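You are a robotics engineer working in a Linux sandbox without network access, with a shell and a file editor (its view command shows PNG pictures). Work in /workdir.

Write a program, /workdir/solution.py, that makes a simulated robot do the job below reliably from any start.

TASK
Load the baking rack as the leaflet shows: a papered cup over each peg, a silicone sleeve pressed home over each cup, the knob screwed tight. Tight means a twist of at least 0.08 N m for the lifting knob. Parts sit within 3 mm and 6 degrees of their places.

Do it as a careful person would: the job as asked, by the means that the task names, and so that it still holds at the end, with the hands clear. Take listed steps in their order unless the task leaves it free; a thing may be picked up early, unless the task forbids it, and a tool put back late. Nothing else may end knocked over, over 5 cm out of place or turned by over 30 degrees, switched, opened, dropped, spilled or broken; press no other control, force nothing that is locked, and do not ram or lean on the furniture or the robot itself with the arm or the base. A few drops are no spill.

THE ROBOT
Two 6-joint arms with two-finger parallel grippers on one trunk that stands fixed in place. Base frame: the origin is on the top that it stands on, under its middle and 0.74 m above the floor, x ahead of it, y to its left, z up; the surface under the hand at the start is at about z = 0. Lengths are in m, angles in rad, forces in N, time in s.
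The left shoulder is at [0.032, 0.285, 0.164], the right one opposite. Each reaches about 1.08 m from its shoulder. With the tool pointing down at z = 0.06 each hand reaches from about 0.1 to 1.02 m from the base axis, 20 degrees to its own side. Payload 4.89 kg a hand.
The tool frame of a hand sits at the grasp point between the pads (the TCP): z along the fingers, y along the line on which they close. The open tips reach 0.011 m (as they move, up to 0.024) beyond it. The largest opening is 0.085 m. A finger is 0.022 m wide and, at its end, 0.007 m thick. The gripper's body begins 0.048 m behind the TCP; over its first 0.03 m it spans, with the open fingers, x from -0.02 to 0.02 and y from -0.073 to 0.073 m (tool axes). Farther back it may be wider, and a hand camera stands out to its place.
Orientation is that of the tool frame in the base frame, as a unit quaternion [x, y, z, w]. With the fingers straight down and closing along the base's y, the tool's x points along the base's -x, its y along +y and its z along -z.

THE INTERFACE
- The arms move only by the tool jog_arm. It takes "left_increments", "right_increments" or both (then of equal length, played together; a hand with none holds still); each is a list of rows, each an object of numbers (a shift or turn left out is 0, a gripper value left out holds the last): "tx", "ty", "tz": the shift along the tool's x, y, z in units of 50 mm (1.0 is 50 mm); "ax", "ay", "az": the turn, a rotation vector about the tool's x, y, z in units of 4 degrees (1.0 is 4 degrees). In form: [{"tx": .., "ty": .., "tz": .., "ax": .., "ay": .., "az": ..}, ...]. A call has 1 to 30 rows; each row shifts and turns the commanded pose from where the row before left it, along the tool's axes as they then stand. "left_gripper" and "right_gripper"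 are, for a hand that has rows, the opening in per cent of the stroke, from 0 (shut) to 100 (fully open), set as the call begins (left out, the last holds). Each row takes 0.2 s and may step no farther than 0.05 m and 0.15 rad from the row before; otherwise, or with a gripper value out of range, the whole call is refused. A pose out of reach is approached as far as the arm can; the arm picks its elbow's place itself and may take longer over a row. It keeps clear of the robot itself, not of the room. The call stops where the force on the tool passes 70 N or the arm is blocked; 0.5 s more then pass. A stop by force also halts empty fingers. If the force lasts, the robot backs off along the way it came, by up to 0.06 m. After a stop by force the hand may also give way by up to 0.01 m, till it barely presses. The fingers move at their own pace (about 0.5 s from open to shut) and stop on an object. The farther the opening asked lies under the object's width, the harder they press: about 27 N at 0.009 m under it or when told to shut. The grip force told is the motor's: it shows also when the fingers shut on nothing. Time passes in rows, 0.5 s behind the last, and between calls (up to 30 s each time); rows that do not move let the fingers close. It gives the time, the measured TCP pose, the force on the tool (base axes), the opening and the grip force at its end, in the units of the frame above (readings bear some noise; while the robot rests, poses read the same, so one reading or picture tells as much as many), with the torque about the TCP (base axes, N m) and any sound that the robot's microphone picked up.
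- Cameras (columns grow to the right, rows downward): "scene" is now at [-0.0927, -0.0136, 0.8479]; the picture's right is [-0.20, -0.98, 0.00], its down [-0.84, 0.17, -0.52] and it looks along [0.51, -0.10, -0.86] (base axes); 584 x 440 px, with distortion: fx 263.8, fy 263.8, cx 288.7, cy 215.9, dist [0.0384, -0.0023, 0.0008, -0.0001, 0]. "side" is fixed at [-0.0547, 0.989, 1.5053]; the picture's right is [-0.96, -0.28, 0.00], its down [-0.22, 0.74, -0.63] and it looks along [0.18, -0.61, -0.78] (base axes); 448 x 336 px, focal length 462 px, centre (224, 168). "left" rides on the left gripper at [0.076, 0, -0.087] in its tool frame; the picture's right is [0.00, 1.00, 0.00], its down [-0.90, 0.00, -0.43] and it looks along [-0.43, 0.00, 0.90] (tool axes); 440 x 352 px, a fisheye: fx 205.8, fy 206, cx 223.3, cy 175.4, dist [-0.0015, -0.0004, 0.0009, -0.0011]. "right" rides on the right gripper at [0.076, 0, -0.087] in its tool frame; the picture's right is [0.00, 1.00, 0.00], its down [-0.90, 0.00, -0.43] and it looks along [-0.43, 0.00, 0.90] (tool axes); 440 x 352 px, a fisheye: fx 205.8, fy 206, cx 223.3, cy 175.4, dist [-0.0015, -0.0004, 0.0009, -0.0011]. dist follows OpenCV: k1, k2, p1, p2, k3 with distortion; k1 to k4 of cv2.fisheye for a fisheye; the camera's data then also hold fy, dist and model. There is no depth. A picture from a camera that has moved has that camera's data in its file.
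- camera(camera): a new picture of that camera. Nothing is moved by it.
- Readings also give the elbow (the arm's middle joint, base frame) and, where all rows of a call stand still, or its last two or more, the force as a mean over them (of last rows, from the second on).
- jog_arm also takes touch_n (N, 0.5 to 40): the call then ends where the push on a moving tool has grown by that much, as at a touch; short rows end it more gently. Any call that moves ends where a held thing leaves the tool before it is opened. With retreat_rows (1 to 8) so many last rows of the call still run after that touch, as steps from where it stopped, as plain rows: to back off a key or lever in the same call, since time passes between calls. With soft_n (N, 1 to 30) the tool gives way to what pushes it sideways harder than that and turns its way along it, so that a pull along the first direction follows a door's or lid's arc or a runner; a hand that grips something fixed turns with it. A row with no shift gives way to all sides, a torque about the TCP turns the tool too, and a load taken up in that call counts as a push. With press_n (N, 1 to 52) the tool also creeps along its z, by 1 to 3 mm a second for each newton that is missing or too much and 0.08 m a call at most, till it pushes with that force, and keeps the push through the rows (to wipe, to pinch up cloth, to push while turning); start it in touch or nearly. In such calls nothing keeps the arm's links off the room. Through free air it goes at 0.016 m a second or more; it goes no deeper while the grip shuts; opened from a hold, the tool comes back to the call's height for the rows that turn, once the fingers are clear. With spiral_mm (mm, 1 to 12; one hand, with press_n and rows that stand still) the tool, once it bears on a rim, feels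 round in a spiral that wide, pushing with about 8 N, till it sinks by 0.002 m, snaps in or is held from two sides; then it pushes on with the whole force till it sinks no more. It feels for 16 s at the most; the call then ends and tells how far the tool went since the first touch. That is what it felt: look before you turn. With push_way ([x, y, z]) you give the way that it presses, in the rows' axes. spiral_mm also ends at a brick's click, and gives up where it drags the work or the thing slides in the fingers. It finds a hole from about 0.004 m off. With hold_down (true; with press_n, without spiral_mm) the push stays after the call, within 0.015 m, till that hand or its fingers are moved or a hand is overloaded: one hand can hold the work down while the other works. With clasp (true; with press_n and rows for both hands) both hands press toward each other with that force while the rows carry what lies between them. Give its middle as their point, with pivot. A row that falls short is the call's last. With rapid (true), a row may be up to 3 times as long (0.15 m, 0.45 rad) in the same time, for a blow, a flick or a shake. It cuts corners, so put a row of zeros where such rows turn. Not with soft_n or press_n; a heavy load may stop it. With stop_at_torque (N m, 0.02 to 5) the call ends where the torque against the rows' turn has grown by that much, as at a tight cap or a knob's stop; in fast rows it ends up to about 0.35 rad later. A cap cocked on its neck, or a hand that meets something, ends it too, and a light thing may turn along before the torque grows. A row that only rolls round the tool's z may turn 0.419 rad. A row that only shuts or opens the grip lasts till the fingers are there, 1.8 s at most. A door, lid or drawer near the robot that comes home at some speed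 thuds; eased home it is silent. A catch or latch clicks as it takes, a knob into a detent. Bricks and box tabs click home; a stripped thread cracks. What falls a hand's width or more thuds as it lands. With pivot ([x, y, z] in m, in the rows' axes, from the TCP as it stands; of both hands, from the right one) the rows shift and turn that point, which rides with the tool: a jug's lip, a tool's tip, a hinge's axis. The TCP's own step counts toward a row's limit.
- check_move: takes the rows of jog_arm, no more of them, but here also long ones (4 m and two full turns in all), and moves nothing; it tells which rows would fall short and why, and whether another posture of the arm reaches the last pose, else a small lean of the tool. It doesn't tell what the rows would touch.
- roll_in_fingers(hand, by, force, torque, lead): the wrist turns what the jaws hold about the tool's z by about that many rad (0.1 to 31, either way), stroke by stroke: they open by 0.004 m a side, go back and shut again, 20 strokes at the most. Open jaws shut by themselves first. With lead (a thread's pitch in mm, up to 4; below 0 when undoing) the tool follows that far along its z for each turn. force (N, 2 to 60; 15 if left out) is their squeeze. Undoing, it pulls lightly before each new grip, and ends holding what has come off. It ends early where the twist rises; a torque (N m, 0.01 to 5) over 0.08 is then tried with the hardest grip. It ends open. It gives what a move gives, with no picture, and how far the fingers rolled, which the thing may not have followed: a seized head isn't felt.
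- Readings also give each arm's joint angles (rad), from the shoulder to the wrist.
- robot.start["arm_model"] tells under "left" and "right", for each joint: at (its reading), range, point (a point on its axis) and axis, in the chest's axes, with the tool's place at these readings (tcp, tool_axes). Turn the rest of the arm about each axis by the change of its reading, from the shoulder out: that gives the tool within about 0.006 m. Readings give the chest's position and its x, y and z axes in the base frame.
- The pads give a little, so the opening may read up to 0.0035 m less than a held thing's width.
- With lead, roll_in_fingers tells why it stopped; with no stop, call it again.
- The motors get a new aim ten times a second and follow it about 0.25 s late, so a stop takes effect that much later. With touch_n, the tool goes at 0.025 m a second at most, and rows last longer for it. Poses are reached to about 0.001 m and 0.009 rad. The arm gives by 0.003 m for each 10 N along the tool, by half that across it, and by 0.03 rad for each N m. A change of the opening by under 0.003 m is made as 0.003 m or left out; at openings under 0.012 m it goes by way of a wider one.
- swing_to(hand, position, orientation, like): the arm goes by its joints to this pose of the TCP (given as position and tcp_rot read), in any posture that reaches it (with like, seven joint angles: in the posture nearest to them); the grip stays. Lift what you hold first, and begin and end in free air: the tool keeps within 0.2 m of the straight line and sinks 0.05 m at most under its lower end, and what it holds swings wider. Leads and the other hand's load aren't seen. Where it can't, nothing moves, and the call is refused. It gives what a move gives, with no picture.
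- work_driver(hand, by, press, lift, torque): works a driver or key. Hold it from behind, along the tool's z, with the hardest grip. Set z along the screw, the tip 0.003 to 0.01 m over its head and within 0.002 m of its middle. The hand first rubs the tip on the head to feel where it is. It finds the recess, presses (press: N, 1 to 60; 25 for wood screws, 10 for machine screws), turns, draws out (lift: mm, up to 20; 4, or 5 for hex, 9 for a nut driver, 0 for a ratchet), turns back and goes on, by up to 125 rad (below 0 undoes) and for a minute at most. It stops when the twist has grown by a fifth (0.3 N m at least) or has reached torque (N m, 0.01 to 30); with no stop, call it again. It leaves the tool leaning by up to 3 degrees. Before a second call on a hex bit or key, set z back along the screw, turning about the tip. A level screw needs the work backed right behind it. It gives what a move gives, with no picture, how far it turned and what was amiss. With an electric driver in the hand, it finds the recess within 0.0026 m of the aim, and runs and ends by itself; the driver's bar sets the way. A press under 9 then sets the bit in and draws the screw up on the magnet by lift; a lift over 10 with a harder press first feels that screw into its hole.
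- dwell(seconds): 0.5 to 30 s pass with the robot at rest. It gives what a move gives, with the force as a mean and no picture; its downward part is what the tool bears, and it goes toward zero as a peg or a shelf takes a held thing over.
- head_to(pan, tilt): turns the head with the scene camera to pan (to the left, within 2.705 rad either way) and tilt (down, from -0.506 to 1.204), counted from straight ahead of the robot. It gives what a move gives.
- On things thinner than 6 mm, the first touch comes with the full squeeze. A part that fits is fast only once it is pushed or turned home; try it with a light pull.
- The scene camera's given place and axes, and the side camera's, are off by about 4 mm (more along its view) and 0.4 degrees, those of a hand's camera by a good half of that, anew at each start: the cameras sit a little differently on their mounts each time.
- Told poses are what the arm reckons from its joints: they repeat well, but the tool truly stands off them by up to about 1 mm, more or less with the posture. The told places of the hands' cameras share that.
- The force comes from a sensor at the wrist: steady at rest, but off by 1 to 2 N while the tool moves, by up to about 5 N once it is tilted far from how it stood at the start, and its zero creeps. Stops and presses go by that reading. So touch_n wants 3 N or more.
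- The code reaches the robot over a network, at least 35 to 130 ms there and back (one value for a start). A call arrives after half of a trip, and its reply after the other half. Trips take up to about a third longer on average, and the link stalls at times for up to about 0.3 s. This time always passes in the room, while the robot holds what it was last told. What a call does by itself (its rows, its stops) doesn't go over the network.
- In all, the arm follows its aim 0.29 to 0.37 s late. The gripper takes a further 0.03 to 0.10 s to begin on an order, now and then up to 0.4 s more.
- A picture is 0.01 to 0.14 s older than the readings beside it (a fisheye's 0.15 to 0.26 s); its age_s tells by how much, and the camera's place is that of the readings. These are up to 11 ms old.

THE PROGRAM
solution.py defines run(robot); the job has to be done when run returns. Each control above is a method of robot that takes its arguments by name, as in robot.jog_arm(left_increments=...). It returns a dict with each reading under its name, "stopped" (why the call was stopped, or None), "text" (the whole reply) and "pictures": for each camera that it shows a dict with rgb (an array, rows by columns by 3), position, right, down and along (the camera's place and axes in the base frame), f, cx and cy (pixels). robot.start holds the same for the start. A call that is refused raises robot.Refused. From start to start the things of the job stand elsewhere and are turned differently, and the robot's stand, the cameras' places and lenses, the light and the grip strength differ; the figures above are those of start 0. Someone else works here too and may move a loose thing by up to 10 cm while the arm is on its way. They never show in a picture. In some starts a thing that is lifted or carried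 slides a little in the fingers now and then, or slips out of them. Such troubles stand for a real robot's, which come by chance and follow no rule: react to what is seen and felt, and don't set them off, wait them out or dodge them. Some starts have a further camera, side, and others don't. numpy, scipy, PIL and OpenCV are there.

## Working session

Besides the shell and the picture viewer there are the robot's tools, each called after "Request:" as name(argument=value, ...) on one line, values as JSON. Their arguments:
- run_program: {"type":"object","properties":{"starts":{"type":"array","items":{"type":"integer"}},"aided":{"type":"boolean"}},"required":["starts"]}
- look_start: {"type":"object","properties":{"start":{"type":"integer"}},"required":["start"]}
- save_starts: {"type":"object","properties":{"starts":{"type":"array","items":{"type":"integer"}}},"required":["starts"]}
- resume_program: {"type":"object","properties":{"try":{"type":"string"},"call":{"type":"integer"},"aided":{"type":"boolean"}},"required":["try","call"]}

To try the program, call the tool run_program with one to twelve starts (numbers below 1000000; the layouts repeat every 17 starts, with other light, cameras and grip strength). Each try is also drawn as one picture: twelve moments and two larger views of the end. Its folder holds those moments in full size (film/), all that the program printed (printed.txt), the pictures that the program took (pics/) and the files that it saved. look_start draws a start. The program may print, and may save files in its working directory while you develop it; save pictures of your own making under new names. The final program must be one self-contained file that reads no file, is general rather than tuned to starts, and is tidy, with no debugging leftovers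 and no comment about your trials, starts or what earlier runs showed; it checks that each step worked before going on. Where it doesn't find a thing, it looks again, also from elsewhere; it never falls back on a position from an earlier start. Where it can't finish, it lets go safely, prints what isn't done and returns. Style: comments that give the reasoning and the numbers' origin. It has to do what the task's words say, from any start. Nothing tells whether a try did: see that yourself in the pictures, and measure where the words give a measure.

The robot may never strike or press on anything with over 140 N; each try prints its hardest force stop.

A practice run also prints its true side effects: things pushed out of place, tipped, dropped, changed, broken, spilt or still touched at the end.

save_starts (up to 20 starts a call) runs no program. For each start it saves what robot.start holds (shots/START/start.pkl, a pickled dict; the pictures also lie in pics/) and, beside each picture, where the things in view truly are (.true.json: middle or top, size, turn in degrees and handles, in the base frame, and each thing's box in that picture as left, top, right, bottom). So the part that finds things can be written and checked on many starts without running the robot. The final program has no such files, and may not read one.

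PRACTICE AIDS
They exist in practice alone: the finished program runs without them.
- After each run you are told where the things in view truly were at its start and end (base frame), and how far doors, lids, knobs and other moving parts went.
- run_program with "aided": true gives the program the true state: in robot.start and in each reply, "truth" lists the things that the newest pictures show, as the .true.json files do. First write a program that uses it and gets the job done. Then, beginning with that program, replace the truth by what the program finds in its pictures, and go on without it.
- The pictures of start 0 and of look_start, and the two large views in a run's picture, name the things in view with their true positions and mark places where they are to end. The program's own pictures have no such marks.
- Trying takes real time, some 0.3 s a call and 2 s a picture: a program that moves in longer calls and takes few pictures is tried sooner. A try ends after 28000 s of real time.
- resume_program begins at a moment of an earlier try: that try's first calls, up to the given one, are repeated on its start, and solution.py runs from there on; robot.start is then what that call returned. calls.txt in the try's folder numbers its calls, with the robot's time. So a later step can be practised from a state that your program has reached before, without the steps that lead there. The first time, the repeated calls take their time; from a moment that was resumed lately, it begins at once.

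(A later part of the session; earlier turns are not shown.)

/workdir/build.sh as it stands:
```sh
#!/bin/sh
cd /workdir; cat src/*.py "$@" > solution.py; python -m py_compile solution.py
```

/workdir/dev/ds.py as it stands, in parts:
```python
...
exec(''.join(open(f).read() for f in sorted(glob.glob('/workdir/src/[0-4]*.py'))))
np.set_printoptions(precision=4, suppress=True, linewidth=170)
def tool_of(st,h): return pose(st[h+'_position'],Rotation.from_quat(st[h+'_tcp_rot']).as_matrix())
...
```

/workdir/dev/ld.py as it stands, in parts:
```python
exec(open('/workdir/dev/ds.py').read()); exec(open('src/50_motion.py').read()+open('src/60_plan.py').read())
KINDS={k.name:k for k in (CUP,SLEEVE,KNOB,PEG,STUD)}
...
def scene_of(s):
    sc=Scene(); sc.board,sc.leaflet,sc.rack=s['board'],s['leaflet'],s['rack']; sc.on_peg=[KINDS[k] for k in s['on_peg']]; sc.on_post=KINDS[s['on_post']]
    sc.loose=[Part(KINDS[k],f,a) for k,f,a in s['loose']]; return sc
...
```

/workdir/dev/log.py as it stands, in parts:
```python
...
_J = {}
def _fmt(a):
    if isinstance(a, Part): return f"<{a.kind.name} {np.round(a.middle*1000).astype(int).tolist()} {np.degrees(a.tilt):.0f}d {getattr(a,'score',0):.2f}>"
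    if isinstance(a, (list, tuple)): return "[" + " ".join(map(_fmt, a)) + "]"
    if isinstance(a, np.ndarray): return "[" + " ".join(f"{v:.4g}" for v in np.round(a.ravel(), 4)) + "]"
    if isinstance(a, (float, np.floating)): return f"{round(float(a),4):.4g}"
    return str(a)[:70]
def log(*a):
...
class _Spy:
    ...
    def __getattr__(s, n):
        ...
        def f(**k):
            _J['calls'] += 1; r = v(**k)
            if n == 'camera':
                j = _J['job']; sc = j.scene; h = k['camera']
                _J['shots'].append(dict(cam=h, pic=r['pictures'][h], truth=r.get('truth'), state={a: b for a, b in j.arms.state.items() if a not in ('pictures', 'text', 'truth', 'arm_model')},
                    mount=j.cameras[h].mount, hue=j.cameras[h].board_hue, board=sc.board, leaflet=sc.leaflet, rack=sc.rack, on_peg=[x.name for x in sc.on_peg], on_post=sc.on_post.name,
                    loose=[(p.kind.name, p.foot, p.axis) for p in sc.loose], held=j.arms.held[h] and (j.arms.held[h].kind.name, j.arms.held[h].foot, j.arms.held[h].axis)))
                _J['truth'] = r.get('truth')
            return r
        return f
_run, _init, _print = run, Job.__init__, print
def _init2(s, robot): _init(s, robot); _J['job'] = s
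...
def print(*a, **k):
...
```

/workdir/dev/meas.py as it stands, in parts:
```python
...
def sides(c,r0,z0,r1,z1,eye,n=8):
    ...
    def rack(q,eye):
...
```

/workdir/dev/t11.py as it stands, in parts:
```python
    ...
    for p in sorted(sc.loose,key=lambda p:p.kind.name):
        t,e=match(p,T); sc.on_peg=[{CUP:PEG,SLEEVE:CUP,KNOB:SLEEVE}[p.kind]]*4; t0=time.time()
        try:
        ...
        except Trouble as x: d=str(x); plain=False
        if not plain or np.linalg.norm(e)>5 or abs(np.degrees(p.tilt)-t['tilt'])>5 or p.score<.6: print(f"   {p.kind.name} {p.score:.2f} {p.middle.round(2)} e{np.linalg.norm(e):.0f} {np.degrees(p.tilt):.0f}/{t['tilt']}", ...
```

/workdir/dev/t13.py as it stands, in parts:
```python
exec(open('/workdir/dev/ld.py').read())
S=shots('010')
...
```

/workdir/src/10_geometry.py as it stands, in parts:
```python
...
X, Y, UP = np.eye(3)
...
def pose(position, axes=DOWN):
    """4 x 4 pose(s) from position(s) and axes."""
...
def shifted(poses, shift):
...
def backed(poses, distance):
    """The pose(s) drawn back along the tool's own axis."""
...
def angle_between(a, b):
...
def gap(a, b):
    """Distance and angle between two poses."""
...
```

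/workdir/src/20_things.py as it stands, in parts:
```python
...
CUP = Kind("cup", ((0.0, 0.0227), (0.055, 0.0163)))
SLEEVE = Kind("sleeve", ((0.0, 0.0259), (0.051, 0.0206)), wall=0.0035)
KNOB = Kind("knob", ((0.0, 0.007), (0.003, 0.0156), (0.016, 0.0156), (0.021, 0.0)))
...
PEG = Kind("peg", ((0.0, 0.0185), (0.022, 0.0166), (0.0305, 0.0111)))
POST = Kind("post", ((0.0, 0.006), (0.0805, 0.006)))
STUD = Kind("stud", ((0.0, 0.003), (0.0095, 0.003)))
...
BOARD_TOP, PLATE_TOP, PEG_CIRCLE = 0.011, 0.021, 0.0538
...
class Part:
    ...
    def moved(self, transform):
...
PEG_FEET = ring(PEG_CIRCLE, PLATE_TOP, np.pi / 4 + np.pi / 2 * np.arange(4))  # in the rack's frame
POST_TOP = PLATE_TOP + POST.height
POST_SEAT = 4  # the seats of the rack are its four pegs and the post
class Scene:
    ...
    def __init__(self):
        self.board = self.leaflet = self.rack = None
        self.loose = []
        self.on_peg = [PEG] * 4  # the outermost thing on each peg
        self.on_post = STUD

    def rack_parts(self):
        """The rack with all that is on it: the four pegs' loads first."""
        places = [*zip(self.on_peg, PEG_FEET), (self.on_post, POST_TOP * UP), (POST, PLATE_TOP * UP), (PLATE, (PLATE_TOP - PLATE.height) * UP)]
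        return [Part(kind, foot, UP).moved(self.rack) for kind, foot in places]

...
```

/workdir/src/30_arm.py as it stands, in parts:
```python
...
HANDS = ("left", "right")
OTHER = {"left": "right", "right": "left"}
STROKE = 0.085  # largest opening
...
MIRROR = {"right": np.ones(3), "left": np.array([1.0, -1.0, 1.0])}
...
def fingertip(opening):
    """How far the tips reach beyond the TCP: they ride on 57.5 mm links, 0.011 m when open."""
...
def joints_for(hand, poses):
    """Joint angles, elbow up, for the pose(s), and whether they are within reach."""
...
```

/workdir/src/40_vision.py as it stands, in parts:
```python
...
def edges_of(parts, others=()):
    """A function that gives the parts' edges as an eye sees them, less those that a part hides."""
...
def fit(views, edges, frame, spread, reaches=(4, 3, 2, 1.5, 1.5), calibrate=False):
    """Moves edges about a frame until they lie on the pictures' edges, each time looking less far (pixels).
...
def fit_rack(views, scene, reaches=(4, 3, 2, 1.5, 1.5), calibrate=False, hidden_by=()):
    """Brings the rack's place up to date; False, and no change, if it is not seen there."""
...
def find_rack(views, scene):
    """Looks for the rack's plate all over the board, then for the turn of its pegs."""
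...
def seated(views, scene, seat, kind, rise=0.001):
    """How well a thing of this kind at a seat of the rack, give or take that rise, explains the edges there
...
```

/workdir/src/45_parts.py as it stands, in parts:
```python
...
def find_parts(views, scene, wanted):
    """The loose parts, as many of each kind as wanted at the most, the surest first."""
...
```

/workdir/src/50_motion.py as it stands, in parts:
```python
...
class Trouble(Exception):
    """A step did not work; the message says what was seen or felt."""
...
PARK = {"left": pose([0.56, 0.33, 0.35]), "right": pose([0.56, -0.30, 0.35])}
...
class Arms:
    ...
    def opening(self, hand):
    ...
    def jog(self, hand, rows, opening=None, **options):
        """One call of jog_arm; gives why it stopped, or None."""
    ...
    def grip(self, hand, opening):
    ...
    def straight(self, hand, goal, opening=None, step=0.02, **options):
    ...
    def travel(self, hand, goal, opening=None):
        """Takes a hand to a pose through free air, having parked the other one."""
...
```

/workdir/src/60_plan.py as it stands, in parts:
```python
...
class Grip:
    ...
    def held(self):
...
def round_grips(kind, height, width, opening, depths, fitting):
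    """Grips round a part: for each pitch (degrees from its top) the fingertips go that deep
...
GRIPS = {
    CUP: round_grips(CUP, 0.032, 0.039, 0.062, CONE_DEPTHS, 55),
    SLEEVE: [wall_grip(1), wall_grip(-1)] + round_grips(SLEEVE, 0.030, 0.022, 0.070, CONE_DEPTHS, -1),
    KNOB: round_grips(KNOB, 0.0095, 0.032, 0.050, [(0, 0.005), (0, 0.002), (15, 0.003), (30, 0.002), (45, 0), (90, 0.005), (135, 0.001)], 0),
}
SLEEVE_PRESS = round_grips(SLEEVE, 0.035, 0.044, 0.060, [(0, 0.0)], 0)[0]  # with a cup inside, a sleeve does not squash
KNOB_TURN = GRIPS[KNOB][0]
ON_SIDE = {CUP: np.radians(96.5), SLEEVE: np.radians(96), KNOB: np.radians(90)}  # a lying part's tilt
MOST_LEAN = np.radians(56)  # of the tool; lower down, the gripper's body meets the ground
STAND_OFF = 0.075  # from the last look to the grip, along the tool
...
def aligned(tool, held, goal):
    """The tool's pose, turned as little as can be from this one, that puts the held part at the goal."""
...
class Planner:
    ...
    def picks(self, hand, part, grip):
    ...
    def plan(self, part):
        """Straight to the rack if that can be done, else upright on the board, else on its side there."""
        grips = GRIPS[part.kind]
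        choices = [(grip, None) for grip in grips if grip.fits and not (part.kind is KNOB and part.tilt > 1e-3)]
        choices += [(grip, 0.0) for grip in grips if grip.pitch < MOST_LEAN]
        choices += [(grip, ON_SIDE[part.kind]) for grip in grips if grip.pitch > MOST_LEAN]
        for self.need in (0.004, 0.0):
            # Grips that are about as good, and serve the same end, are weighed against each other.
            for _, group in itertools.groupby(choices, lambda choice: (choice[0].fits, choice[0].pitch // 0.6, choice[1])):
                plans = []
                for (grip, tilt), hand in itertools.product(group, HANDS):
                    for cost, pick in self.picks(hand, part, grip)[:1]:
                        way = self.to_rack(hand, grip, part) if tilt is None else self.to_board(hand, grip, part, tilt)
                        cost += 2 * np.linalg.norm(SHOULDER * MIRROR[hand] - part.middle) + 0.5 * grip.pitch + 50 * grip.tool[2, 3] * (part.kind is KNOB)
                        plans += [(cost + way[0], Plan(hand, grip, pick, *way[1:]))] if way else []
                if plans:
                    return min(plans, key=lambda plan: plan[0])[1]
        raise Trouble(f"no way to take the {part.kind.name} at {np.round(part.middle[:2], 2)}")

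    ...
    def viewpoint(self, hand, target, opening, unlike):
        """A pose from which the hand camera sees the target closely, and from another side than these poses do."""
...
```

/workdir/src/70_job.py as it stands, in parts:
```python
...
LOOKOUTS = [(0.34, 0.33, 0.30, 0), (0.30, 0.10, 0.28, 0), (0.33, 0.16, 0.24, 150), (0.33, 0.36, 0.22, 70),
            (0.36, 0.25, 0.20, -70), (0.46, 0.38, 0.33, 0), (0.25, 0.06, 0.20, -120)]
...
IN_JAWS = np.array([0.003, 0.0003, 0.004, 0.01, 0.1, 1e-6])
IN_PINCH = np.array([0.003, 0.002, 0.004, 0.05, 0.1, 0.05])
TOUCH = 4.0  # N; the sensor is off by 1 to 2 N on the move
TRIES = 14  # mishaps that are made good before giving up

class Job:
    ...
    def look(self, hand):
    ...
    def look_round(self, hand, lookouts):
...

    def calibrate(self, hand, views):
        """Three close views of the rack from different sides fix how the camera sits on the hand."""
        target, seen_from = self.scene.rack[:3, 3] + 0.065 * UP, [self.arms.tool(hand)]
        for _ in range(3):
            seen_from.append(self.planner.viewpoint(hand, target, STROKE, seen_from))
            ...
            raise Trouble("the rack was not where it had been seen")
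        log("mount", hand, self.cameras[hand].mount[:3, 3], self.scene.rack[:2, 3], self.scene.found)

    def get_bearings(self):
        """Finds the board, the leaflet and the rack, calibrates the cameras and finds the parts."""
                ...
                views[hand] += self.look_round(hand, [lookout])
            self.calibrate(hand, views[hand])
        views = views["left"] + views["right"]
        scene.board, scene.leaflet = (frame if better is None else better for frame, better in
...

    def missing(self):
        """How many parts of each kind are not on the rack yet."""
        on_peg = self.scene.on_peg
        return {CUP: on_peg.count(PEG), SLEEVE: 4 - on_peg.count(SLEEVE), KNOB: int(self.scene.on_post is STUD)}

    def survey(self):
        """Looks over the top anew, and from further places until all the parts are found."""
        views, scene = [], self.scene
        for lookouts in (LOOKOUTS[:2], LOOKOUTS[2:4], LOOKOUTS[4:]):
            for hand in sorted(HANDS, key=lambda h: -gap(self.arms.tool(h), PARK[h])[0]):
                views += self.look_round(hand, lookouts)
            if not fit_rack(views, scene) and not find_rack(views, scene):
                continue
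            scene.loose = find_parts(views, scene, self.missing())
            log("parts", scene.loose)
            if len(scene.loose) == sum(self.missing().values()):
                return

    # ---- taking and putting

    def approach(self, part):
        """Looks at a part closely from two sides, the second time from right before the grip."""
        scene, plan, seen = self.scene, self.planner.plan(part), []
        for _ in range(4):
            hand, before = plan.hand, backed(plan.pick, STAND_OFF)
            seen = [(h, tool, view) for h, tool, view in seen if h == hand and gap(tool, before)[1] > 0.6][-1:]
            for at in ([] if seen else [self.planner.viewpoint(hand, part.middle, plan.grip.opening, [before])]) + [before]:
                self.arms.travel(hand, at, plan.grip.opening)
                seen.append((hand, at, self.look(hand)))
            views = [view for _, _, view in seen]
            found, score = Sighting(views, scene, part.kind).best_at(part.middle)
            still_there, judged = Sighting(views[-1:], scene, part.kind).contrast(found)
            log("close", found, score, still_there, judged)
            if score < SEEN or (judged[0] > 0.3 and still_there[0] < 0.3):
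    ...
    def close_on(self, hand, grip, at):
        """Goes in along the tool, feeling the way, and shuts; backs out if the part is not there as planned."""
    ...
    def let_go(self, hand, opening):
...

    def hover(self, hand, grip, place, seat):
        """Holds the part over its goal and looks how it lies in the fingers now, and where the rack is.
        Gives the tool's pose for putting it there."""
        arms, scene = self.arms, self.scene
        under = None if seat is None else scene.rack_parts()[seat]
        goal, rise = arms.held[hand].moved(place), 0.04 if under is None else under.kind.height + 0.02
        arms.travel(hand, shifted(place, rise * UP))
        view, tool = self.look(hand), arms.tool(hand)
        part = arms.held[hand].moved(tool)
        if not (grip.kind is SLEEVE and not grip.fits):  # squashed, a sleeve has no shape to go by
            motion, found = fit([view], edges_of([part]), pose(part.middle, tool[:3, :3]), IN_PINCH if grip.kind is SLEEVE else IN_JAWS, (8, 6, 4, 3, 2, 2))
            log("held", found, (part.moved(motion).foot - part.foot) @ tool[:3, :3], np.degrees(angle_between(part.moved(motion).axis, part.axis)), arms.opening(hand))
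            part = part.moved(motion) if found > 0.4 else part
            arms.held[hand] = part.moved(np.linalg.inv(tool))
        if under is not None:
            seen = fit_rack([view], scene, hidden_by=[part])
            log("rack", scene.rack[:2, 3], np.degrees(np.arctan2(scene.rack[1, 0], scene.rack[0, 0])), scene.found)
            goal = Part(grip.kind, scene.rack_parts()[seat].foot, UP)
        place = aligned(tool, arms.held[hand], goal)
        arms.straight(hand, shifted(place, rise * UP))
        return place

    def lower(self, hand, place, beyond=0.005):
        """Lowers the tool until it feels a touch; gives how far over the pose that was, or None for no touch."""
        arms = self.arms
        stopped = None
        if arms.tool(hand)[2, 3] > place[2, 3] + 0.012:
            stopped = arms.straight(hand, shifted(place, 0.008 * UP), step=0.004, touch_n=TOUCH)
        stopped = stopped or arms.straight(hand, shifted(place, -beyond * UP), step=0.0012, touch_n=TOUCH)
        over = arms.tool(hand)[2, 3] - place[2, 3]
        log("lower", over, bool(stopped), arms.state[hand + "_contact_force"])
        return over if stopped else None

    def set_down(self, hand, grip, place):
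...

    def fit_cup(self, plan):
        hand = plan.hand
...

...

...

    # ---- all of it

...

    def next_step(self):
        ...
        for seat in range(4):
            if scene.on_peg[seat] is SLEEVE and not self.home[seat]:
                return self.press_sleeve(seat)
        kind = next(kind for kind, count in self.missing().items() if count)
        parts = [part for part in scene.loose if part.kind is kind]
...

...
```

```bash
cd /workdir && python - <<'E'
def sub(f,a,b):
    s=open(f).read(); assert s.count(a)==1,(f,a,s.count(a)); open(f,'w').write(s.replace(a,b))
p='src/60_plan.py'
sub(p,' + 0.5 * grip.pitch + 50 * grip.tool[2, 3] * (part.kind is KNOB)',' + 0.15 * grips.index(grip)')
sub(p,'KNOB_TURN = GRIPS[KNOB][0]\n','KNOB_TURN = round_grips(KNOB, 0.0095, 0.032, 0.046, [(0, 0.008)], 0)[0]  # for the knob on its post\n')
j='src/70_job.py'
s=open(j).read()
s=s.replace(', self.scene.rack[:2, 3], scene.found)',')').replace(', self.scene.rack[:2, 3], self.scene.found)',')')
s=s.replace('''TRIES = 14''','''# Offsets (m, along the tool's x and y) at which the knob's hole is felt for; it takes the stud from 2 mm off.
# The jaws centre the knob along y, so the first one is meant to miss and gives the height of a miss.
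PROBES = np.array([(0, 4.5), (0, 0), (2, 0), (-2, 0), (0, -2), (0, 2), (4, 0), (-4, 0), (2, -2), (-2, -2), (2, 2), (-2, 2)]) / 1000
TIGHT = 0.14  # N m: the 0.08 asked for, and more than the sensor's error on top
TRIES = 14''')
a=s.index('    def survey(self):'); b=s.index('    # ---- taking and putting')
s=s[:a]+'''    def survey(self):
        """Looks over the top anew; while parts are missing, also closely at the rack and from further places."""
        views, scene = [], self.scene
        for lookouts in (LOOKOUTS[:2], [], LOOKOUTS[2:4], LOOKOUTS[4:]):
            for hand in (self.busy_hand(), OTHER[self.busy_hand()]):
                views += self.look_round(hand, lookouts)
            if not fit_rack(views, scene) and not find_rack(views, scene):
                continue
            if not lookouts:
                views += self.read_rack()
            scene.loose = find_parts(views, scene, self.missing())
            log("parts", scene.loose)
            if len(scene.loose) == sum(self.missing().values()):
                return

    def read_rack(self):
        """Looks what is on each seat, since a part that slipped may have fallen into its place."""
        scene, views = self.scene, self.look_at_rack(self.busy_hand())
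        fit_rack(views, scene)
        for seat, part in enumerate(scene.rack_parts()[:POST_SEAT + 1]):
            kinds = (STUD, KNOB) if seat == POST_SEAT else (PEG, CUP, SLEEVE)
            shares = [seated(views, scene, seat, kind, 0.004 if kind is KNOB else 0.001)[0] for kind in kinds]
            log("seat", seat, shares)
            if max(shares) > SEATED:
                scene.loads[seat] = kinds[np.argmax(shares)]
        return views

'''+s[b:]
a=s.index('    def calibrate(self'); b=s.index('    def get_bearings')
s=s[:a]+'''    def look_at_rack(self, hand):
        """Three close views of the rack from different sides."""
        target, seen_from, views = self.scene.rack[:3, 3] + 0.065 * UP, [self.arms.tool(hand)], []
        for _ in range(3):
            seen_from.append(self.planner.viewpoint(hand, target, STROKE, seen_from))
            self.arms.travel(hand, seen_from[-1], STROKE)
            views.append(self.look(hand))
        return views

'''+s[b:]
s=s.replace('''            self.calibrate(hand, views[hand])
''','''            views[hand] += self.look_at_rack(hand)  # the rack's known shape shows how the camera sits on the hand
            if not fit_rack(views[hand], scene, (5, 4, 3, 2, 1.5, 1.5), calibrate=True):
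                raise Trouble("the rack was not where it had been seen")
''')
a=s.index('    def hover(self'); b=s.index('    def lower(self')
s=s[:a]+'''    def hover(self, hand, grip, place, seat):
        """Holds the part over its goal and looks how it lies in the fingers now, and where the rack is.
        Gives the tool's pose for putting it there."""
        arms, scene = self.arms, self.scene
        goal, rise = arms.held[hand].moved(place), 0.04 if seat is None else scene.loads[seat].height + 0.02
        arms.travel(hand, shifted(place, rise * UP))
        view, tool = self.look(hand), arms.tool(hand)
        part = self.in_hand(view, grip, arms.held[hand].moved(tool), tool)
        arms.held[hand] = part.moved(np.linalg.inv(tool))
        if seat is not None:
            if not fit_rack([view], scene, hidden_by=[part]):
                arms.straight(hand, shifted(tool, 0.1 * UP))
                find_rack([view, self.look(hand)], scene)
                raise Trouble("the rack is not where it was seen")
            goal = Part(grip.kind, scene.rack_parts()[seat].foot, UP)
        place = aligned(tool, arms.held[hand], goal)
        arms.straight(hand, shifted(place, rise * UP))
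        return place

    @staticmethod
    def in_hand(view, grip, part, tool):
        """The held part as the picture shows it. One picture tells a cup's or the knob's place to about
        2 mm and 4 degrees only, which is worse than the grip does, so there a lesser change is ignored."""
        if grip.kind is SLEEVE and not grip.fits:  # squashed, a sleeve has no shape to go by
            return part
        spread = IN_PINCH if grip.kind is SLEEVE else IN_JAWS
        motion, found = fit([view], edges_of([part]), pose(part.middle, tool[:3, :3]), spread, (8, 6, 4, 3, 2, 2))
        seen = part.moved(motion)
        slid = np.linalg.norm(seen.foot - part.foot) > 0.0035 or angle_between(seen.axis, part.axis) > np.radians(6)
        log("held", found, (seen.foot - part.foot) @ tool[:3, :3], np.degrees(angle_between(seen.axis, part.axis)), part)
        return seen if found > 0.4 and (slid or grip.kind is SLEEVE) else part

'''+s[b:]
a=s.index('    def fit_cup(self'); b=s.index('    # ---- all of it')
s=s[:a]+'''    def confirm(self, hand, seat, kind, rise=0.001):
        """Looks whether a part sits at its seat, and where the rack is now; gives the part as seen."""
        scene, views = self.scene, [self.look(hand)]
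        before, scene.loads[seat] = scene.loads[seat], kind
        for again in (True, False):
            found, part = seated(views, scene, seat, kind, rise) if fit_rack(views, scene) else (0.0, None)
            log("confirm", found, part)
            if found > SEATED:
                return part
            views += self.look_at_rack(hand) if again else []
        scene.loads[seat] = before
        raise Trouble(f"the {kind.name} is not to be seen in its place")

    def fit_cup(self, plan):
        hand = plan.hand
        place = self.hover(hand, plan.grip, plan.place, plan.seat)
        over = self.lower(hand, place)
        if over is not None and over > 0.012:  # lower than that, the peg is well inside and guides it home
            self.arms.straight(hand, shifted(place, 0.05 * UP))
            raise Trouble(f"the cup stuck {1000 * over:.0f} mm over its seat")
        self.let_go(hand, plan.grip.opening)
        self.confirm(hand, plan.seat, CUP)

    def fit_sleeve(self, plan):
        """Lowers the sleeve until the finger inside it meets the cup's top; from there it drops by itself."""
        hand, arms = plan.hand, self.arms
        place = self.hover(hand, plan.grip, plan.place, plan.seat)
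        tips = place[2, 3] - fingertip(plan.grip.width)
        over = self.lower(hand, shifted(place, (PLATE_TOP + CUP.height - tips) * UP))
        if over is None or over > 0.008:
            arms.straight(hand, shifted(place, 0.075 * UP))
            raise Trouble("the sleeve did not go over the cup as it should")
        self.let_go(hand, 0.018)
        self.scene.loads[plan.seat] = SLEEVE

    def take_seated(self, seat, grip, rise):
        """Brings a hand over a part on the rack and makes sure of the part. Gives the hand and its pose for the grip."""
        part = self.scene.rack_parts()[seat]
        ways = [(cost + (hand != self.busy_hand()), hand, at) for hand in HANDS for cost, at in self.planner.picks(hand, part, grip)[:1]]
        if not ways:
            raise Trouble(f"no room to grip the {part.kind.name} on the rack")
        _, hand, at = min(ways, key=lambda way: way[0])
        self.arms.travel(hand, backed(at, STAND_OFF), grip.opening)
        self.confirm(hand, seat, part.kind, rise)
        return hand, shifted(at, self.scene.rack_parts()[seat].foot - part.foot)

    def press_sleeve(self, seat):
        arms = self.arms
        hand, at = self.take_seated(seat, SLEEVE_PRESS, 0.004)
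        arms.travel(hand, backed(at, STAND_OFF), SLEEVE_PRESS.opening)
        arms.heard = ""
        self.close_on(hand, SLEEVE_PRESS, at)
        for force in (22, 32):  # it snaps home at 12 to 18 N; one that bears 32 N in silence was home already
            if "snap" not in arms.heard:
                arms.jog(hand, [{}] * 8, press_n=force)
                log("press", force, arms.heard, arms.tool(hand)[2, 3] - at[2, 3], arms.state[hand + "_contact_force"])
        pressed = "snap" in arms.heard or arms.state[hand + "_contact_force"][2] > 26
        self.let_go(hand, SLEEVE_PRESS.opening)
        if not pressed:
            raise Trouble("a sleeve could not be pressed home")
        self.confirm(hand, seat, SLEEVE)
        self.home[seat] = True

    def busy_hand(self):
        return max(HANDS, key=lambda hand: gap(self.arms.tool(hand), PARK[hand])[0])

    def fit_knob(self, plan):
        """Feels for the stud, which lets the knob sink 3 mm lower than a miss does, and starts the thread."""
        hand, arms = plan.hand, self.arms
        start, sweep = self.planner.sweep(hand, plan.place)
        place = self.hover(hand, plan.grip, start, plan.seat)
        if angle_between(place[:3, 2], -UP) > 0.02 or np.linalg.norm(place[:2, 3] - self.scene.rack[:2, 3]) > 0.002:
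            raise Trouble("the knob has slid in the fingers")
        misses = []
        for offset in PROBES:
            at = shifted(place, place[:3, :2] @ offset + 0.006 * UP)  # where the thread begins
            arms.straight(hand, shifted(at, 0.010 * UP))
            over = self.lower(hand, at)
            if over is not None and misses and over < np.median(misses) - 0.0017:
                break
            misses += [] if over is None else [over]
            arms.straight(hand, shifted(arms.tool(hand), 0.006 * UP))
        else:
            raise Trouble("the knob's hole did not find the stud")
        arms.held[hand] = None
        self.scene.loads[POST_SEAT] = KNOB
        self.stroke(hand, sweep)
        self.let_go(hand, plan.grip.opening)

    def stroke(self, hand, angle):
        """Turns the knob clockwise, pressing so that the thread takes and the rack stays; True if it met a twist."""
        count = min(30, int(angle / 0.19))
        rows = [{"az": float(np.degrees(angle / count) / 4)}] * count
        stopped = self.arms.jog(hand, rows, press_n=12, stop_at_torque=0.1)
        log("stroke", angle, bool(stopped), self.arms.state[hand + "_torque"], self.arms.state[hand + "_contact_force"], self.arms.tool(hand)[:3, 3])
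        return bool(stopped)

    def snug(self, hand):
        """Turns on a little at a time until the twist that the wrist holds at rest is enough."""
        for _ in range(30):
            self.arms.jog(hand, [{"az": 0.25}, {}, {}], press_n=12)
            log("snug", self.arms.state[hand + "_torque"], self.arms.state[hand + "_joint angles"][6], truths(self, hand))
            if self.arms.state[hand + "_torque"][2] - self.zero > TIGHT:
                return True
        return False

    def screw_knob(self):
        arms = self.arms
        hand, at = self.take_seated(POST_SEAT, KNOB_TURN, 0.004)
        at, sweep = self.planner.sweep(hand, at)
        arms.travel(hand, backed(at, STAND_OFF), KNOB_TURN.opening)
        self.zero = arms.state[hand + "_torque"][2]
        self.close_on(hand, KNOB_TURN, at)
        turned, tight = 0.0, False
        while not tight and turned < 60:  # the thread takes about 37 rad
            tight = self.stroke(hand, sweep - 0.55) and self.snug(hand)
            turned += sweep - 0.55
            arms.grip(hand, KNOB_TURN.opening)
            if not tight:
                rolled = MIRROR[hand][1] * (joints_for(hand, arms.tool(hand))[0] - joints_for(hand, at)[0])[5]
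                count = int(abs(rolled) / 0.4) + 1
                arms.jog(hand, [{"az": float(-np.degrees(rolled / count) / 4)}] * count)
                arms.straight(hand, at)
                self.zero = arms.state[hand + "_torque"][2]
                arms.grip(hand, 0.0)
                log("regrip", self.zero, arms.opening(hand), truths(self, hand))
        self.let_go(hand, KNOB_TURN.opening)
        knob = self.confirm(hand, POST_SEAT, KNOB, 0.004)
        if not tight or knob.foot[2] > POST_TOP + 0.003:
            raise Trouble("the knob did not screw down")
        self.tight = True

'''+s[b:]
s=s.replace('''        kind = next(kind for kind, count''','''        if scene.loads == [SLEEVE] * 4 + [KNOB]:
            return self.screw_knob()
        kind = next(kind for kind, count''')
s=s.replace('''        on_peg = self.scene.on_peg
        return {CUP: on_peg.count(PEG), SLEEVE: 4 - on_peg.count(SLEEVE), KNOB: int(self.scene.on_post is STUD)}''','''        loads = self.scene.loads
        return {CUP: loads.count(PEG), SLEEVE: 4 - loads.count(SLEEVE), KNOB: loads.count(STUD)}''')
s=s.replace('''        on_peg = self.scene.on_peg
        steps = [(on_peg.count(PEG)''','''        steps = [(self.scene.loads.count(PEG)''')
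s=s.replace('scene.on_peg[seat] is','scene.loads[seat] is')
s=s.replace('TOUCH = 4.0','SEATED = 0.6  # see seated()\nTOUCH = 4.0')
open(j,'w').write(s)
t='src/20_things.py'
sub(t,'''        self.on_peg = [PEG] * 4  # the outermost thing on each peg
        self.on_post = STUD
''','''        self.loads = [PEG] * 4 + [STUD]  # the outermost thing at each seat
''')
sub(t,'''the four pegs' loads first."""
        places = [*zip(self.on_peg, PEG_FEET), (self.on_post, POST_TOP * UP), (POST''','''the seats' loads first, the plate last."""
        places = [*zip(self.loads, [*PEG_FEET, POST_TOP * UP]), (POST''')
l='dev/log.py'
sub(l,"on_peg=[x.name for x in sc.on_peg], on_post=sc.on_post.name,","on_peg=[x.name for x in sc.loads[:4]], on_post=sc.loads[4].name, home=list(j.home), calls=_J['calls'],")
sub(l," {getattr(a,'score',0):.2f}>\"",">\"")
sub(l,"_run, _init, _print =","""def truths(job, hand):
    if job.robot.start.get('truth') is None: return ''
    T = job.robot.camera(camera=hand).get('truth') or []
    return [f"{t['name'][-4:]}{np.round(np.array(t['centre'])*1000).astype(int).tolist()}y{t['yaw']:.0f}t{t['tilt']}" for t in T if t['name'].endswith(('rack', 'knob'))]
_run, _init, _print =""")
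sub('dev/ld.py',"sc.on_peg=[KINDS[k] for k in s['on_peg']]; sc.on_post=KINDS[s['on_post']]","sc.loads=[KINDS[k] for k in s['on_peg']+[s['on_post']]]")
sub('dev/ds.py',"np.set_printoptions","def log(*a): pass\nnp.set_printoptions")
sub('dev/t11.py',"sc.on_peg=[{CUP:PEG,SLEEVE:CUP,KNOB:SLEEVE}[p.kind]]*4","sc.loads=[{CUP:PEG,SLEEVE:CUP,KNOB:SLEEVE}[p.kind]]*4+[STUD]")
sub('dev/t11.py'," or p.score<.6","")
sub('dev/t11.py',"{p.score:.2f} ","")
E
grep -n "on_peg\|on_post\|\.found" src/*.py; ./build.sh dev/log.py && time python dev/t11.py
```

```text
008_start9 9
   cup [0.15 0.2  0.02] e2 99/96 left pitch 96 seat None need 0.004 lean 15 0.2
   knob [ 0.15 -0.11  0.01] e1 180/180 right pitch 135 seat None need 0.004 lean 45 0.4
   sleeve [ 0.26 -0.35  0.03] e3 17/17 right pitch 15 seat None need 0.004 lean 8 0.5
009_start11 9
   cup [0.4  0.11 0.02] e2 96/96 left pitch 96 seat None need 0.004 lean 0 0.2
   knob [ 0.15 -0.21  0.02] e1 28/0 right pitch 0 seat None need 0.004 lean 28 0.1
   sleeve [ 0.17 -0.33  0.04] e2 0/0 right pitch 30 seat None need 0.004 lean 30 0.3
009_start13 9
   cup [0.18 0.36 0.03] e3 17/19 left pitch 55 seat 0 need 0.004 lean 41 0.3
   sleeve [ 0.18 -0.03  0.03] e1 19/18 right pitch 15 seat None need 0.004 lean 10 0.8
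   sleeve [ 0.22 -0.24  0.03] e4 22/22 right pitch 15 seat None need 0.004 lean 15 0.7
009_start15 8
   cup [0.15 0.23 0.01] e4 98/96 left pitch 135 seat None need 0.004 lean 37 0.1
   knob [ 0.44 -0.17  0.01] e6 23/22 right pitch 30 seat None need 0.004 lean 7 0.2
   sleeve [ 0.41 -0.28  0.03] e7 3/0 right pitch 6 seat 3 need 0.004 lean 8 0.2
   sleeve [ 0.17 -0.17  0.03] e2 17/15 right pitch 30 seat None need 0.004 lean 26 0.3
009_start16 9
   cup [0.47 0.3  0.02] e2 96/96 left pitch 96 seat None need 0.004 lean 0 0.6
   sleeve [ 0.24 -0.2   0.04] e1 0/0 left pitch 6 seat 3 need 0.004 lean 6 0.2
009_start2 9
   cup [0.47 0.25 0.03] e3 59/62 left pitch 55 seat 0 need 0.004 lean 4 0.2
   knob [ 0.32 -0.34  0.01] e4 31/26 left pitch 30 seat None need 0.004 lean 8 0.1
   sleeve [ 0.21 -0.21  0.04] e2 0/0 left pitch 6 seat 2 need 0.004 lean 6 0.2
009_start3 9
   cup [0.1  0.28 0.02] e1 94/96 left pitch 115 seat None need 0.004 lean 25 0.2
   knob [ 0.21 -0.19  0.02] e1 0/0 left pitch 0 seat 4 need 0.004 lean 0 0.1
   sleeve [ 0.17 -0.04  0.04] e1 0/0 left pitch 6 seat 2 need 0.004 lean 6 0.4
009_start6 9
   cup [0.11 0.19 0.02] e3 100/96 left pitch 45 seat 1 need 0.004 lean 55 0.2
   knob [ 0.27 -0.39  0.01] e1 0/0 right pitch 15 seat None need 0.004 lean 15 0.4
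   sleeve [ 0.35 -0.36  0.03] e1 14/13 right pitch 15 seat None need 0.004 lean 1 0.4
   sleeve [ 0.24 -0.19  0.04] e1 0/0 left pitch 6 seat 3 need 0.004 lean 6 0.2
   sleeve [ 0.13 -0.23  0.03] e2 17/17 right pitch 45 seat None need 0.004 lean 39 0.2
009_start7 9
   cup [ 0.24 -0.17  0.04] e1 0/0 right pitch 15 seat 3 need 0.004 lean 15 0.8
   cup [0.22 0.32 0.04] e1 0/0 left pitch 15 seat 0 need 0.004 lean 15 0.6
   knob [ 0.27 -0.36  0.01] e2 16/0 left pitch 0 seat None need 0.004 lean 16 0.1
   sleeve [ 0.18 -0.29  0.04] e3 24/23 right pitch 45 seat None need 0.004 lean 22 0.3
real	1m56.890s
user	1m54.541s
sys	0m2.672s
```

```bash
cd /workdir && python -m pyflakes solution.py 2>&1 | head
```

```text
python3.13: No module named pyflakes
```

Request:
run_program(starts=[1,4,9,15], aided=true)

```text
start 1: the program ran to its end; ended at 641 s after 393 calls; force stops 0; side effects: none; picture: runs/012_start1/film.png
truly, at the start (base frame, m): papered shot cup middle [0.3, 0.227, 0.039], turned 119.0 degrees; papered shot cup middle [0.457, 0.262, 0.028], turned -97.0 degrees; papered shot cup middle [0.368, 0.3, 0.039], turned -157.0 degrees; papered shot cup middle [0.241, 0.312, 0.039], turned -160.0 degrees; silicone sleeve middle [0.438, -0.172, 0.033], turned 145.0 degrees; silicone sleeve middle [0.181, -0.24, 0.033], turned -147.0 degrees; silicone sleeve middle [0.4, -0.276, 0.037], turned 129.0 degrees; silicone sleeve middle [0.274, -0.135, 0.037], turned -114.0 degrees; lifting knob middle [0.173, -0.147, 0.011], turned -61.0 degrees; baking rack leaflet middle [0.61, 0.099, 0.133], turned -87.0 degrees
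truly, at the end (base frame, m): papered shot cup middle [0.272, 0.086, 0.048], turned 87.0 degrees; papered shot cup middle [0.349, 0.086, 0.048], turned -51.0 degrees; papered shot cup middle [0.273, 0.01, 0.048], turned 171.0 degrees; papered shot cup middle [0.348, 0.01, 0.048], turned -130.0 degrees; silicone sleeve middle [0.349, 0.086, 0.046], turned -168.0 degrees; silicone sleeve middle [0.272, 0.086, 0.046], turned -114.0 degrees; silicone sleeve middle [0.348, 0.01, 0.046], turned 87.0 degrees; silicone sleeve middle [0.273, 0.01, 0.046], turned -161.0 degrees; lifting knob middle [0.31, 0.049, 0.112], turned 47.0 degrees; baking rack leaflet middle [0.61, 0.099, 0.133], turned -87.0 degrees
Looking again: the knob has slid in the fingers.
The rack is loaded.

start 4: the program ran to its end; ended at 642 s after 394 calls; force stops 0; side effects: none; picture: runs/012_start4/film.png
truly, at the start (base frame, m): papered shot cup middle [0.38, 0.147, 0.039], turned -105.0 degrees; papered shot cup middle [0.421, 0.225, 0.039], turned -174.0 degrees; papered shot cup middle [0.327, 0.366, 0.019], turned 167.0 degrees; papered shot cup middle [0.35, 0.26, 0.039], turned -3.0 degrees; silicone sleeve middle [0.278, -0.202, 0.037], turned -97.0 degrees; silicone sleeve middle [0.411, -0.248, 0.037], turned -163.0 degrees; silicone sleeve middle [0.17, -0.232, 0.031], turned 70.0 degrees; silicone sleeve middle [0.167, -0.092, 0.031], turned -54.0 degrees; lifting knob middle [0.342, -0.136, 0.022], turned -123.0 degrees; baking rack leaflet middle [0.613, 0.031, 0.133], turned -88.0 degrees; baking rack middle [0.31, 0.0, 0.061], turned -90.0 degrees; baking work board middle [0.31, 0.0, 0.006], turned -90.0 degrees
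truly, at the end (base frame, m): papered shot cup middle [0.348, 0.039, 0.048], turned -75.0 degrees; papered shot cup middle [0.271, 0.038, 0.048], turned 21.0 degrees; papered shot cup middle [0.27, -0.035, 0.048], turned -125.0 degrees; papered shot cup middle [0.346, -0.037, 0.048], turned -50.0 degrees; silicone sleeve middle [0.27, -0.035, 0.046], turned -64.0 degrees; silicone sleeve middle [0.346, -0.037, 0.046], turned 133.0 degrees; silicone sleeve middle [0.348, 0.039, 0.046], turned 122.0 degrees; silicone sleeve middle [0.271, 0.038, 0.046], turned -68.0 degrees; lifting knob middle [0.309, 0.001, 0.112], turned 42.0 degrees; baking rack leaflet middle [0.613, 0.031, 0.133], turned -88.0 degrees
Looking again: the sleeve is not where it was seen.
The rack is loaded.

start 9: the program ran to its end; ended at 755 s after 495 calls; force stops 0; side effects: none; picture: runs/012_start9/film.png
truly, at the start (base frame, m): papered shot cup middle [0.155, 0.198, 0.019], turned -100.0 degrees; papered shot cup middle [0.454, 0.203, 0.028], turned 79.0 degrees; papered shot cup middle [0.334, 0.317, 0.039], turned -22.0 degrees; papered shot cup middle [0.37, 0.145, 0.039], turned 127.0 degrees; silicone sleeve middle [0.382, -0.165, 0.037], turned 85.0 degrees; silicone sleeve middle [0.344, -0.309, 0.037], turned -37.0 degrees; silicone sleeve middle [0.257, -0.349, 0.032], turned -29.0 degrees; silicone sleeve middle [0.458, -0.179, 0.026], turned 178.0 degrees; lifting knob middle [0.15, -0.109, 0.011], turned -106.0 degrees; baking rack leaflet middle [0.617, 0.01, 0.133], turned -89.0 degrees; baking rack middle [0.31, 0.0, 0.061], turned -90.0 degrees; baking work board middle [0.31, 0.0, 0.006], turned -90.0 degrees
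truly, at the end (base frame, m): papered shot cup middle [0.274, -0.036, 0.048], turned -145.0 degrees; papered shot cup middle [0.275, 0.042, 0.048], turned 34.0 degrees; papered shot cup middle [0.348, -0.036, 0.048], turned -66.0 degrees; papered shot cup middle [0.351, 0.04, 0.048], turned -144.0 degrees; silicone sleeve middle [0.348, -0.036, 0.046], turned 25.0 degrees; silicone sleeve middle [0.351, 0.04, 0.046], turned 11.0 degrees; silicone sleeve middle [0.275, 0.042, 0.046], turned -20.0 degrees; silicone sleeve middle [0.274, -0.036, 0.046], turned -78.0 degrees; lifting knob middle [0.22, -0.048, 0.022], turned -74.0 degrees; baking rack leaflet middle [0.617, 0.01, 0.133], turned -89.0 degrees
Looking again: the sleeve is not where it was seen.
Looking again: the knob slipped out of the right hand.
Looking again: no way to take the knob at [ 0.22 -0.05].
Looking again: no way to take the knob at [ 0.22 -0.05].
Looking again: no way to take the knob at [ 0.22 -0.05].
Looking again: no way to take the knob at [ 0.22 -0.05].
Looking again: no way to take the knob at [ 0.22 -0.05].
Looking again: no way to take the knob at [ 0.22 -0.05].
Looking again: no way to take the knob at [ 0.22 -0.05].
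Looking again: no way to take the knob at [ 0.22 -0.05].
Looking again: no way to take the knob at [ 0.22 -0.05].
Looking again: no way to take the knob at [ 0.22 -0.05].
Looking again: no way to take the knob at [ 0.22 -0.05].
Looking again: no way to take the knob at [ 0.22 -0.05].
Looking again: no way to take the knob at [ 0.22 -0.05].
Giving up: no way to take the knob at [ 0.22 -0.05].
Not done: 1 knob not tight.

start 15: the program ran to its end; ended at 706 s after 442 calls; force stops 0; side effects: none; picture: runs/012_start15/film.png
truly, at the start (base frame, m): papered shot cup middle [0.283, 0.311, 0.039], turned 1.0 degrees; papered shot cup middle [0.46, 0.077, 0.028], turned 66.0 degrees; papered shot cup middle [0.148, 0.234, 0.019], turned 59.0 degrees; papered shot cup middle [0.334, 0.139, 0.039], turned 118.0 degrees; silicone sleeve middle [0.406, -0.277, 0.037], turned -75.0 degrees; silicone sleeve middle [0.306, -0.398, 0.026], turned -178.0 degrees; silicone sleeve middle [0.172, -0.168, 0.031], turned 55.0 degrees; silicone sleeve middle [0.313, -0.181, 0.037], turned 11.0 degrees; lifting knob middle [0.44, -0.174, 0.013], turned 57.0 degrees; baking rack leaflet middle [0.604, 0.029, 0.133], turned -90.0 degrees; baking rack middle [0.31, 0.0, 0.061], turned -90.0 degrees; baking work board middle [0.31, 0.0, 0.006], turned -90.0 degrees
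truly, at the end (base frame, m): papered shot cup middle [0.272, -0.038, 0.048], turned -44.0 degrees; papered shot cup middle [0.347, 0.038, 0.048], turned 125.0 degrees; papered shot cup middle [0.347, -0.038, 0.048], turned 121.0 degrees; papered shot cup middle [0.27, 0.038, 0.048], turned 102.0 degrees; silicone sleeve middle [0.347, -0.038, 0.046], turned -135.0 degrees; silicone sleeve middle [0.27, 0.038, 0.046], turned -81.0 degrees; silicone sleeve middle [0.347, 0.038, 0.046], turned 2.0 degrees; silicone sleeve middle [0.272, -0.038, 0.046], turned 22.0 degrees; lifting knob middle [0.309, 0.0, 0.112], turned 48.0 degrees; baking rack leaflet middle [0.604, 0.029, 0.133], turned -90.0 degrees
Looking again: the left hand ended 26 mm from its goal (stopped in row 6 (left hand): the force on the tool changed by as much as was asked; the commanded pose now lies on the row's line, as far along as the tool got).
Looking again: the knob has slid in the fingers.
The rack is loaded.
```

```bash
cd /workdir; grep -v "fit_rack\|close" runs/012_start1/log.txt | cut -c1-190 | awk '/grip .* knob/{f=1} f'; echo; for s in 4 9 15; do echo == $s; grep -E "snug|stroke [0-9.]+ True" runs/012_start$s/log.txt | cut -c1-160; done
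```

```text
415s c263 p51 grip left knob 0 0.031 None
426s c268 p52 held 0.5468 [-0.0023 -0 0.0028] 4.848 <knob [309, 50, 143] 0d>
430s c272 p53 held 0.697 [0 -0 -0.0021] 13.18 <knob [249, -90, 59] 5d>
436s c275 p53 lower 0.0036 True [-0.3 -0.5 1.5]
438s c277 p53 !! Looking again: the knob has slid in the fingers.
456s c290 p57 parts [<knob [250, -92, 21] 0d>]
467s c296 p59 plan right 0 4
473s c299 p59 grip right knob 0 0.032 None
482s c303 p60 held 0.2839 [-0.0003 0.0001 -0.0012] 2.588 <knob [310, 50, 141] 0d>
486s c306 p60 lower 0.0025 True [0.1 -0.1 0.8]
491s c309 p60 lower -0.0009 True [0.8 4.8 -3.4]
497s c310 p60 stroke 5.6 False [-0.08 0.01 0.03] [-1.2 4.9 12.2] [0.3098 0.0496 0.1361]
502s c315 p61 confirm 0.7651 <knob [310, 49, 116] 0d>
517s c320 p61 grip right knob 0 0.0317 None
524s c321 p61 stroke 5.05 False [-0.21 0.14 0.05] [0.7 0.9 11.6] [0.3104 0.0486 0.1261]
531s c326 p62 regrip 0 0.0313 [knob[310, 49, 116]y167t0 rack[310, 49, 61]y-90t0]
537s c327 p62 stroke 5.05 False [-0.09 0.06 0.04] [-1.7 -2.4 12.6] [0.3102 0.0484 0.1266]
544s c332 p63 regrip 0 0.032 [knob[310, 49, 115]y-123t0 rack[310, 49, 61]y-90t0]
552s c333 p63 stroke 5.05 False [-0.12 0.09 0.03] [-2.5 -1.9 11.8] [0.3102 0.048 0.1259]
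560s c338 p64 regrip 0.01 0.0317 [knob[310, 49, 114]y-53t0 rack[310, 49, 61]y-90t0]
566s c339 p64 stroke 5.05 False [-0.12 0.08 0.04] [-0.1 -2.9 11.9] [0.3104 0.0477 0.1261]
572s c344 p65 regrip 0 0.0317 [knob[310, 49, 114]y18t0 rack[310, 49, 61]y-90t0]
578s c345 p65 stroke 5.05 False [-0.16 0.11 0.04] [-1.6 1.4 11.8] [0.3102 0.0486 0.1259]
586s c350 p66 regrip 0.01 0.032 [knob[310, 49, 113]y89t0 rack[310, 49, 61]y-90t0]
592s c351 p66 stroke 5.05 False [-0.09 0.04 0.04] [-2.3 -2.5 12.5] [0.3101 0.0484 0.1263]
599s c356 p67 regrip -0.01 0.0313 [knob[310, 49, 112]y160t0 rack[310, 49, 61]y-90t0]
602s c357 p67 stroke 5.05 True [-0.07 -0.07 -0.08] [-0.3 0.5 1.4] [0.3099 0.0491 0.1265]
604s c359 p68 snug [-0.17 0.1 0.11] -0.949 [knob[310, 49, 112]y54t0 rack[310, 49, 61]y-90t0]
605s c361 p69 snug [-0.19 0.02 0.12] -0.932 [knob[310, 49, 112]y54t0 rack[310, 49, 61]y-90t0]
606s c363 p70 snug [-0.19 0.06 0.09] -0.916 [knob[310, 49, 112]y53t0 rack[310, 49, 61]y-90t0]
608s c365 p71 snug [-0.14 0.07 0.1] -0.899 [knob[310, 49, 112]y52t0 rack[310, 49, 61]y-90t0]
609s c367 p72 snug [-0.13 0.03 0.12] -0.885 [knob[310, 49, 112]y51t0 rack[310, 49, 61]y-90t0]
610s c369 p73 snug [-0.1 0.04 0.1] -0.859 [knob[310, 49, 112]y50t0 rack[310, 49, 61]y-90t0]
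612s c371 p74 snug [-0.06 -0.09 0.05] -0.84 [knob[310, 49, 112]y49t0 rack[310, 49, 61]y-90t0]
613s c373 p75 snug [-0.11 0.06 0.11] -0.824 [knob[310, 49, 112]y49t0 rack[310, 49, 61]y-90t0]
614s c375 p76 snug [-0.09 0.09 0.12] -0.81 [knob[310, 49, 112]y48t0 rack[310, 49, 61]y-90t0]
616s c377 p77 snug [-0.07 0.09 0.14] -0.792 [knob[310, 49, 112]y47t0 rack[310, 49, 61]y-90t0]
621s c382 p78 confirm 0.5922 <knob [310, 47, 113] 0d>
636s c391 p81 confirm 0.7252 <knob [310, 48, 112] 0d>
641s c393 p81 !! The rack is loaded.

== 4
621s c371 p71 stroke 5.05 True [0.11 -0.15 -0.11] [-0.6 -1.3 0.1] [0.3093 0.0007 0.1265]
623s c373 p72 snug [0.03 0.01 0.04] -0.873 [knob[309, 1, 112]y48t0 rack[309, 1, 61]y-91t0]
624s c375 p73 snug [0 0.1 0.08] -0.859 [knob[309, 1, 112]y47t0 rack[309, 1, 61]y-91t0]
625s c377 p74 snug [0.02 0.07 0.08] -0.845 [knob[309, 1, 112]y46t0 rack[309, 1, 61]y-91t0]
627s c379 p75 snug [-0.03 -0.08 0.07] -0.826 [knob[309, 1, 112]y45t0 rack[309, 1, 61]y-91t0]
628s c381 p76 snug [-0.02 -0.04 0.06] -0.806 [knob[309, 1, 112]y44t0 rack[309, 1, 61]y-91t0]
629s c383 p77 snug [0 -0.02 0.08] -0.791 [knob[309, 1, 112]y44t0 rack[309, 1, 61]y-91t0]
631s c385 p78 snug [0.14 -0.04 0.08] -0.773 [knob[309, 1, 112]y43t0 rack[309, 1, 61]y-91t0]
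632s c387 p79 snug [0.1 0.02 0.13] -0.757 [knob[309, 1, 112]y42t0 rack[309, 1, 61]y-91t0]
== 9
== 15
686s c417 p79 stroke 5.05 True [0 -0.08 -0.15] [-0.2 0.1 0.3] [0.3093 -0.0003 0.1264]
687s c419 p80 snug [-0.11 0 0.08] -1.127 [knob[309, 0, 112]y54t0 rack[309, 0, 61]y-90t0]
688s c421 p81 snug [-0.11 0.09 0.07] -1.114 [knob[309, 0, 112]y54t0 rack[309, 0, 61]y-90t0]
689s c423 p82 snug [-0.13 0.05 0.07] -1.089 [knob[309, 0, 112]y53t0 rack[309, 0, 61]y-90t0]
691s c425 p83 snug [-0.14 0.01 0.09] -1.079 [knob[309, 0, 112]y52t0 rack[309, 0, 61]y-90t0]
692s c427 p84 snug [-0.12 0 0.11] -1.059 [knob[309, 0, 112]y51t0 rack[309, 0, 61]y-90t0]
693s c429 p85 snug [-0.11 -0.03 0.07] -1.044 [knob[309, 0, 112]y50t0 rack[309, 0, 61]y-90t0]
694s c431 p86 snug [-0.17 0.06 0.08] -1.025 [knob[309, 0, 112]y49t0 rack[309, 0, 61]y-90t0]
696s c433 p87 snug [-0.16 -0.02 0.06] -1.009 [knob[309, 0, 112]y49t0 rack[309, 0, 61]y-90t0]
697s c435 p88 snug [-0.16 0.03 0.13] -0.988 [knob[309, 0, 112]y48t0 rack[309, 0, 61]y-90t0]
```

```bash
cd /workdir && cat > dev/tq.py <<'E'


def run(robot):
    hand='right'; print(robot.start['text'][-700:])
    f=open('log.txt','w')
    for k in range(26):
        r=robot.jog_arm(right_increments=[{"az":0.5}]*3+[{},{}],press_n=12)
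        T=[r[hand+'_torque'][2]]+[robot.dwell(seconds=0.5)[hand+'_torque'][2] for _ in range(5)]
        t=robot.camera(camera=hand).get('truth') if k%3==0 else []
        print(k,r[hand+'_joint angles'][6],T,round(np.mean(T),3),r[hand+'_contact_force'],r.get('heard',''),[(x['name'][-4:],x['yaw'],x['centre'][2]) for x in t if x['name'].endswith(('rack','knob'))],file=f)
        if np.mean(T)>0.6: break
E
./build.sh dev/tq.py
```

```text
(no output)
```

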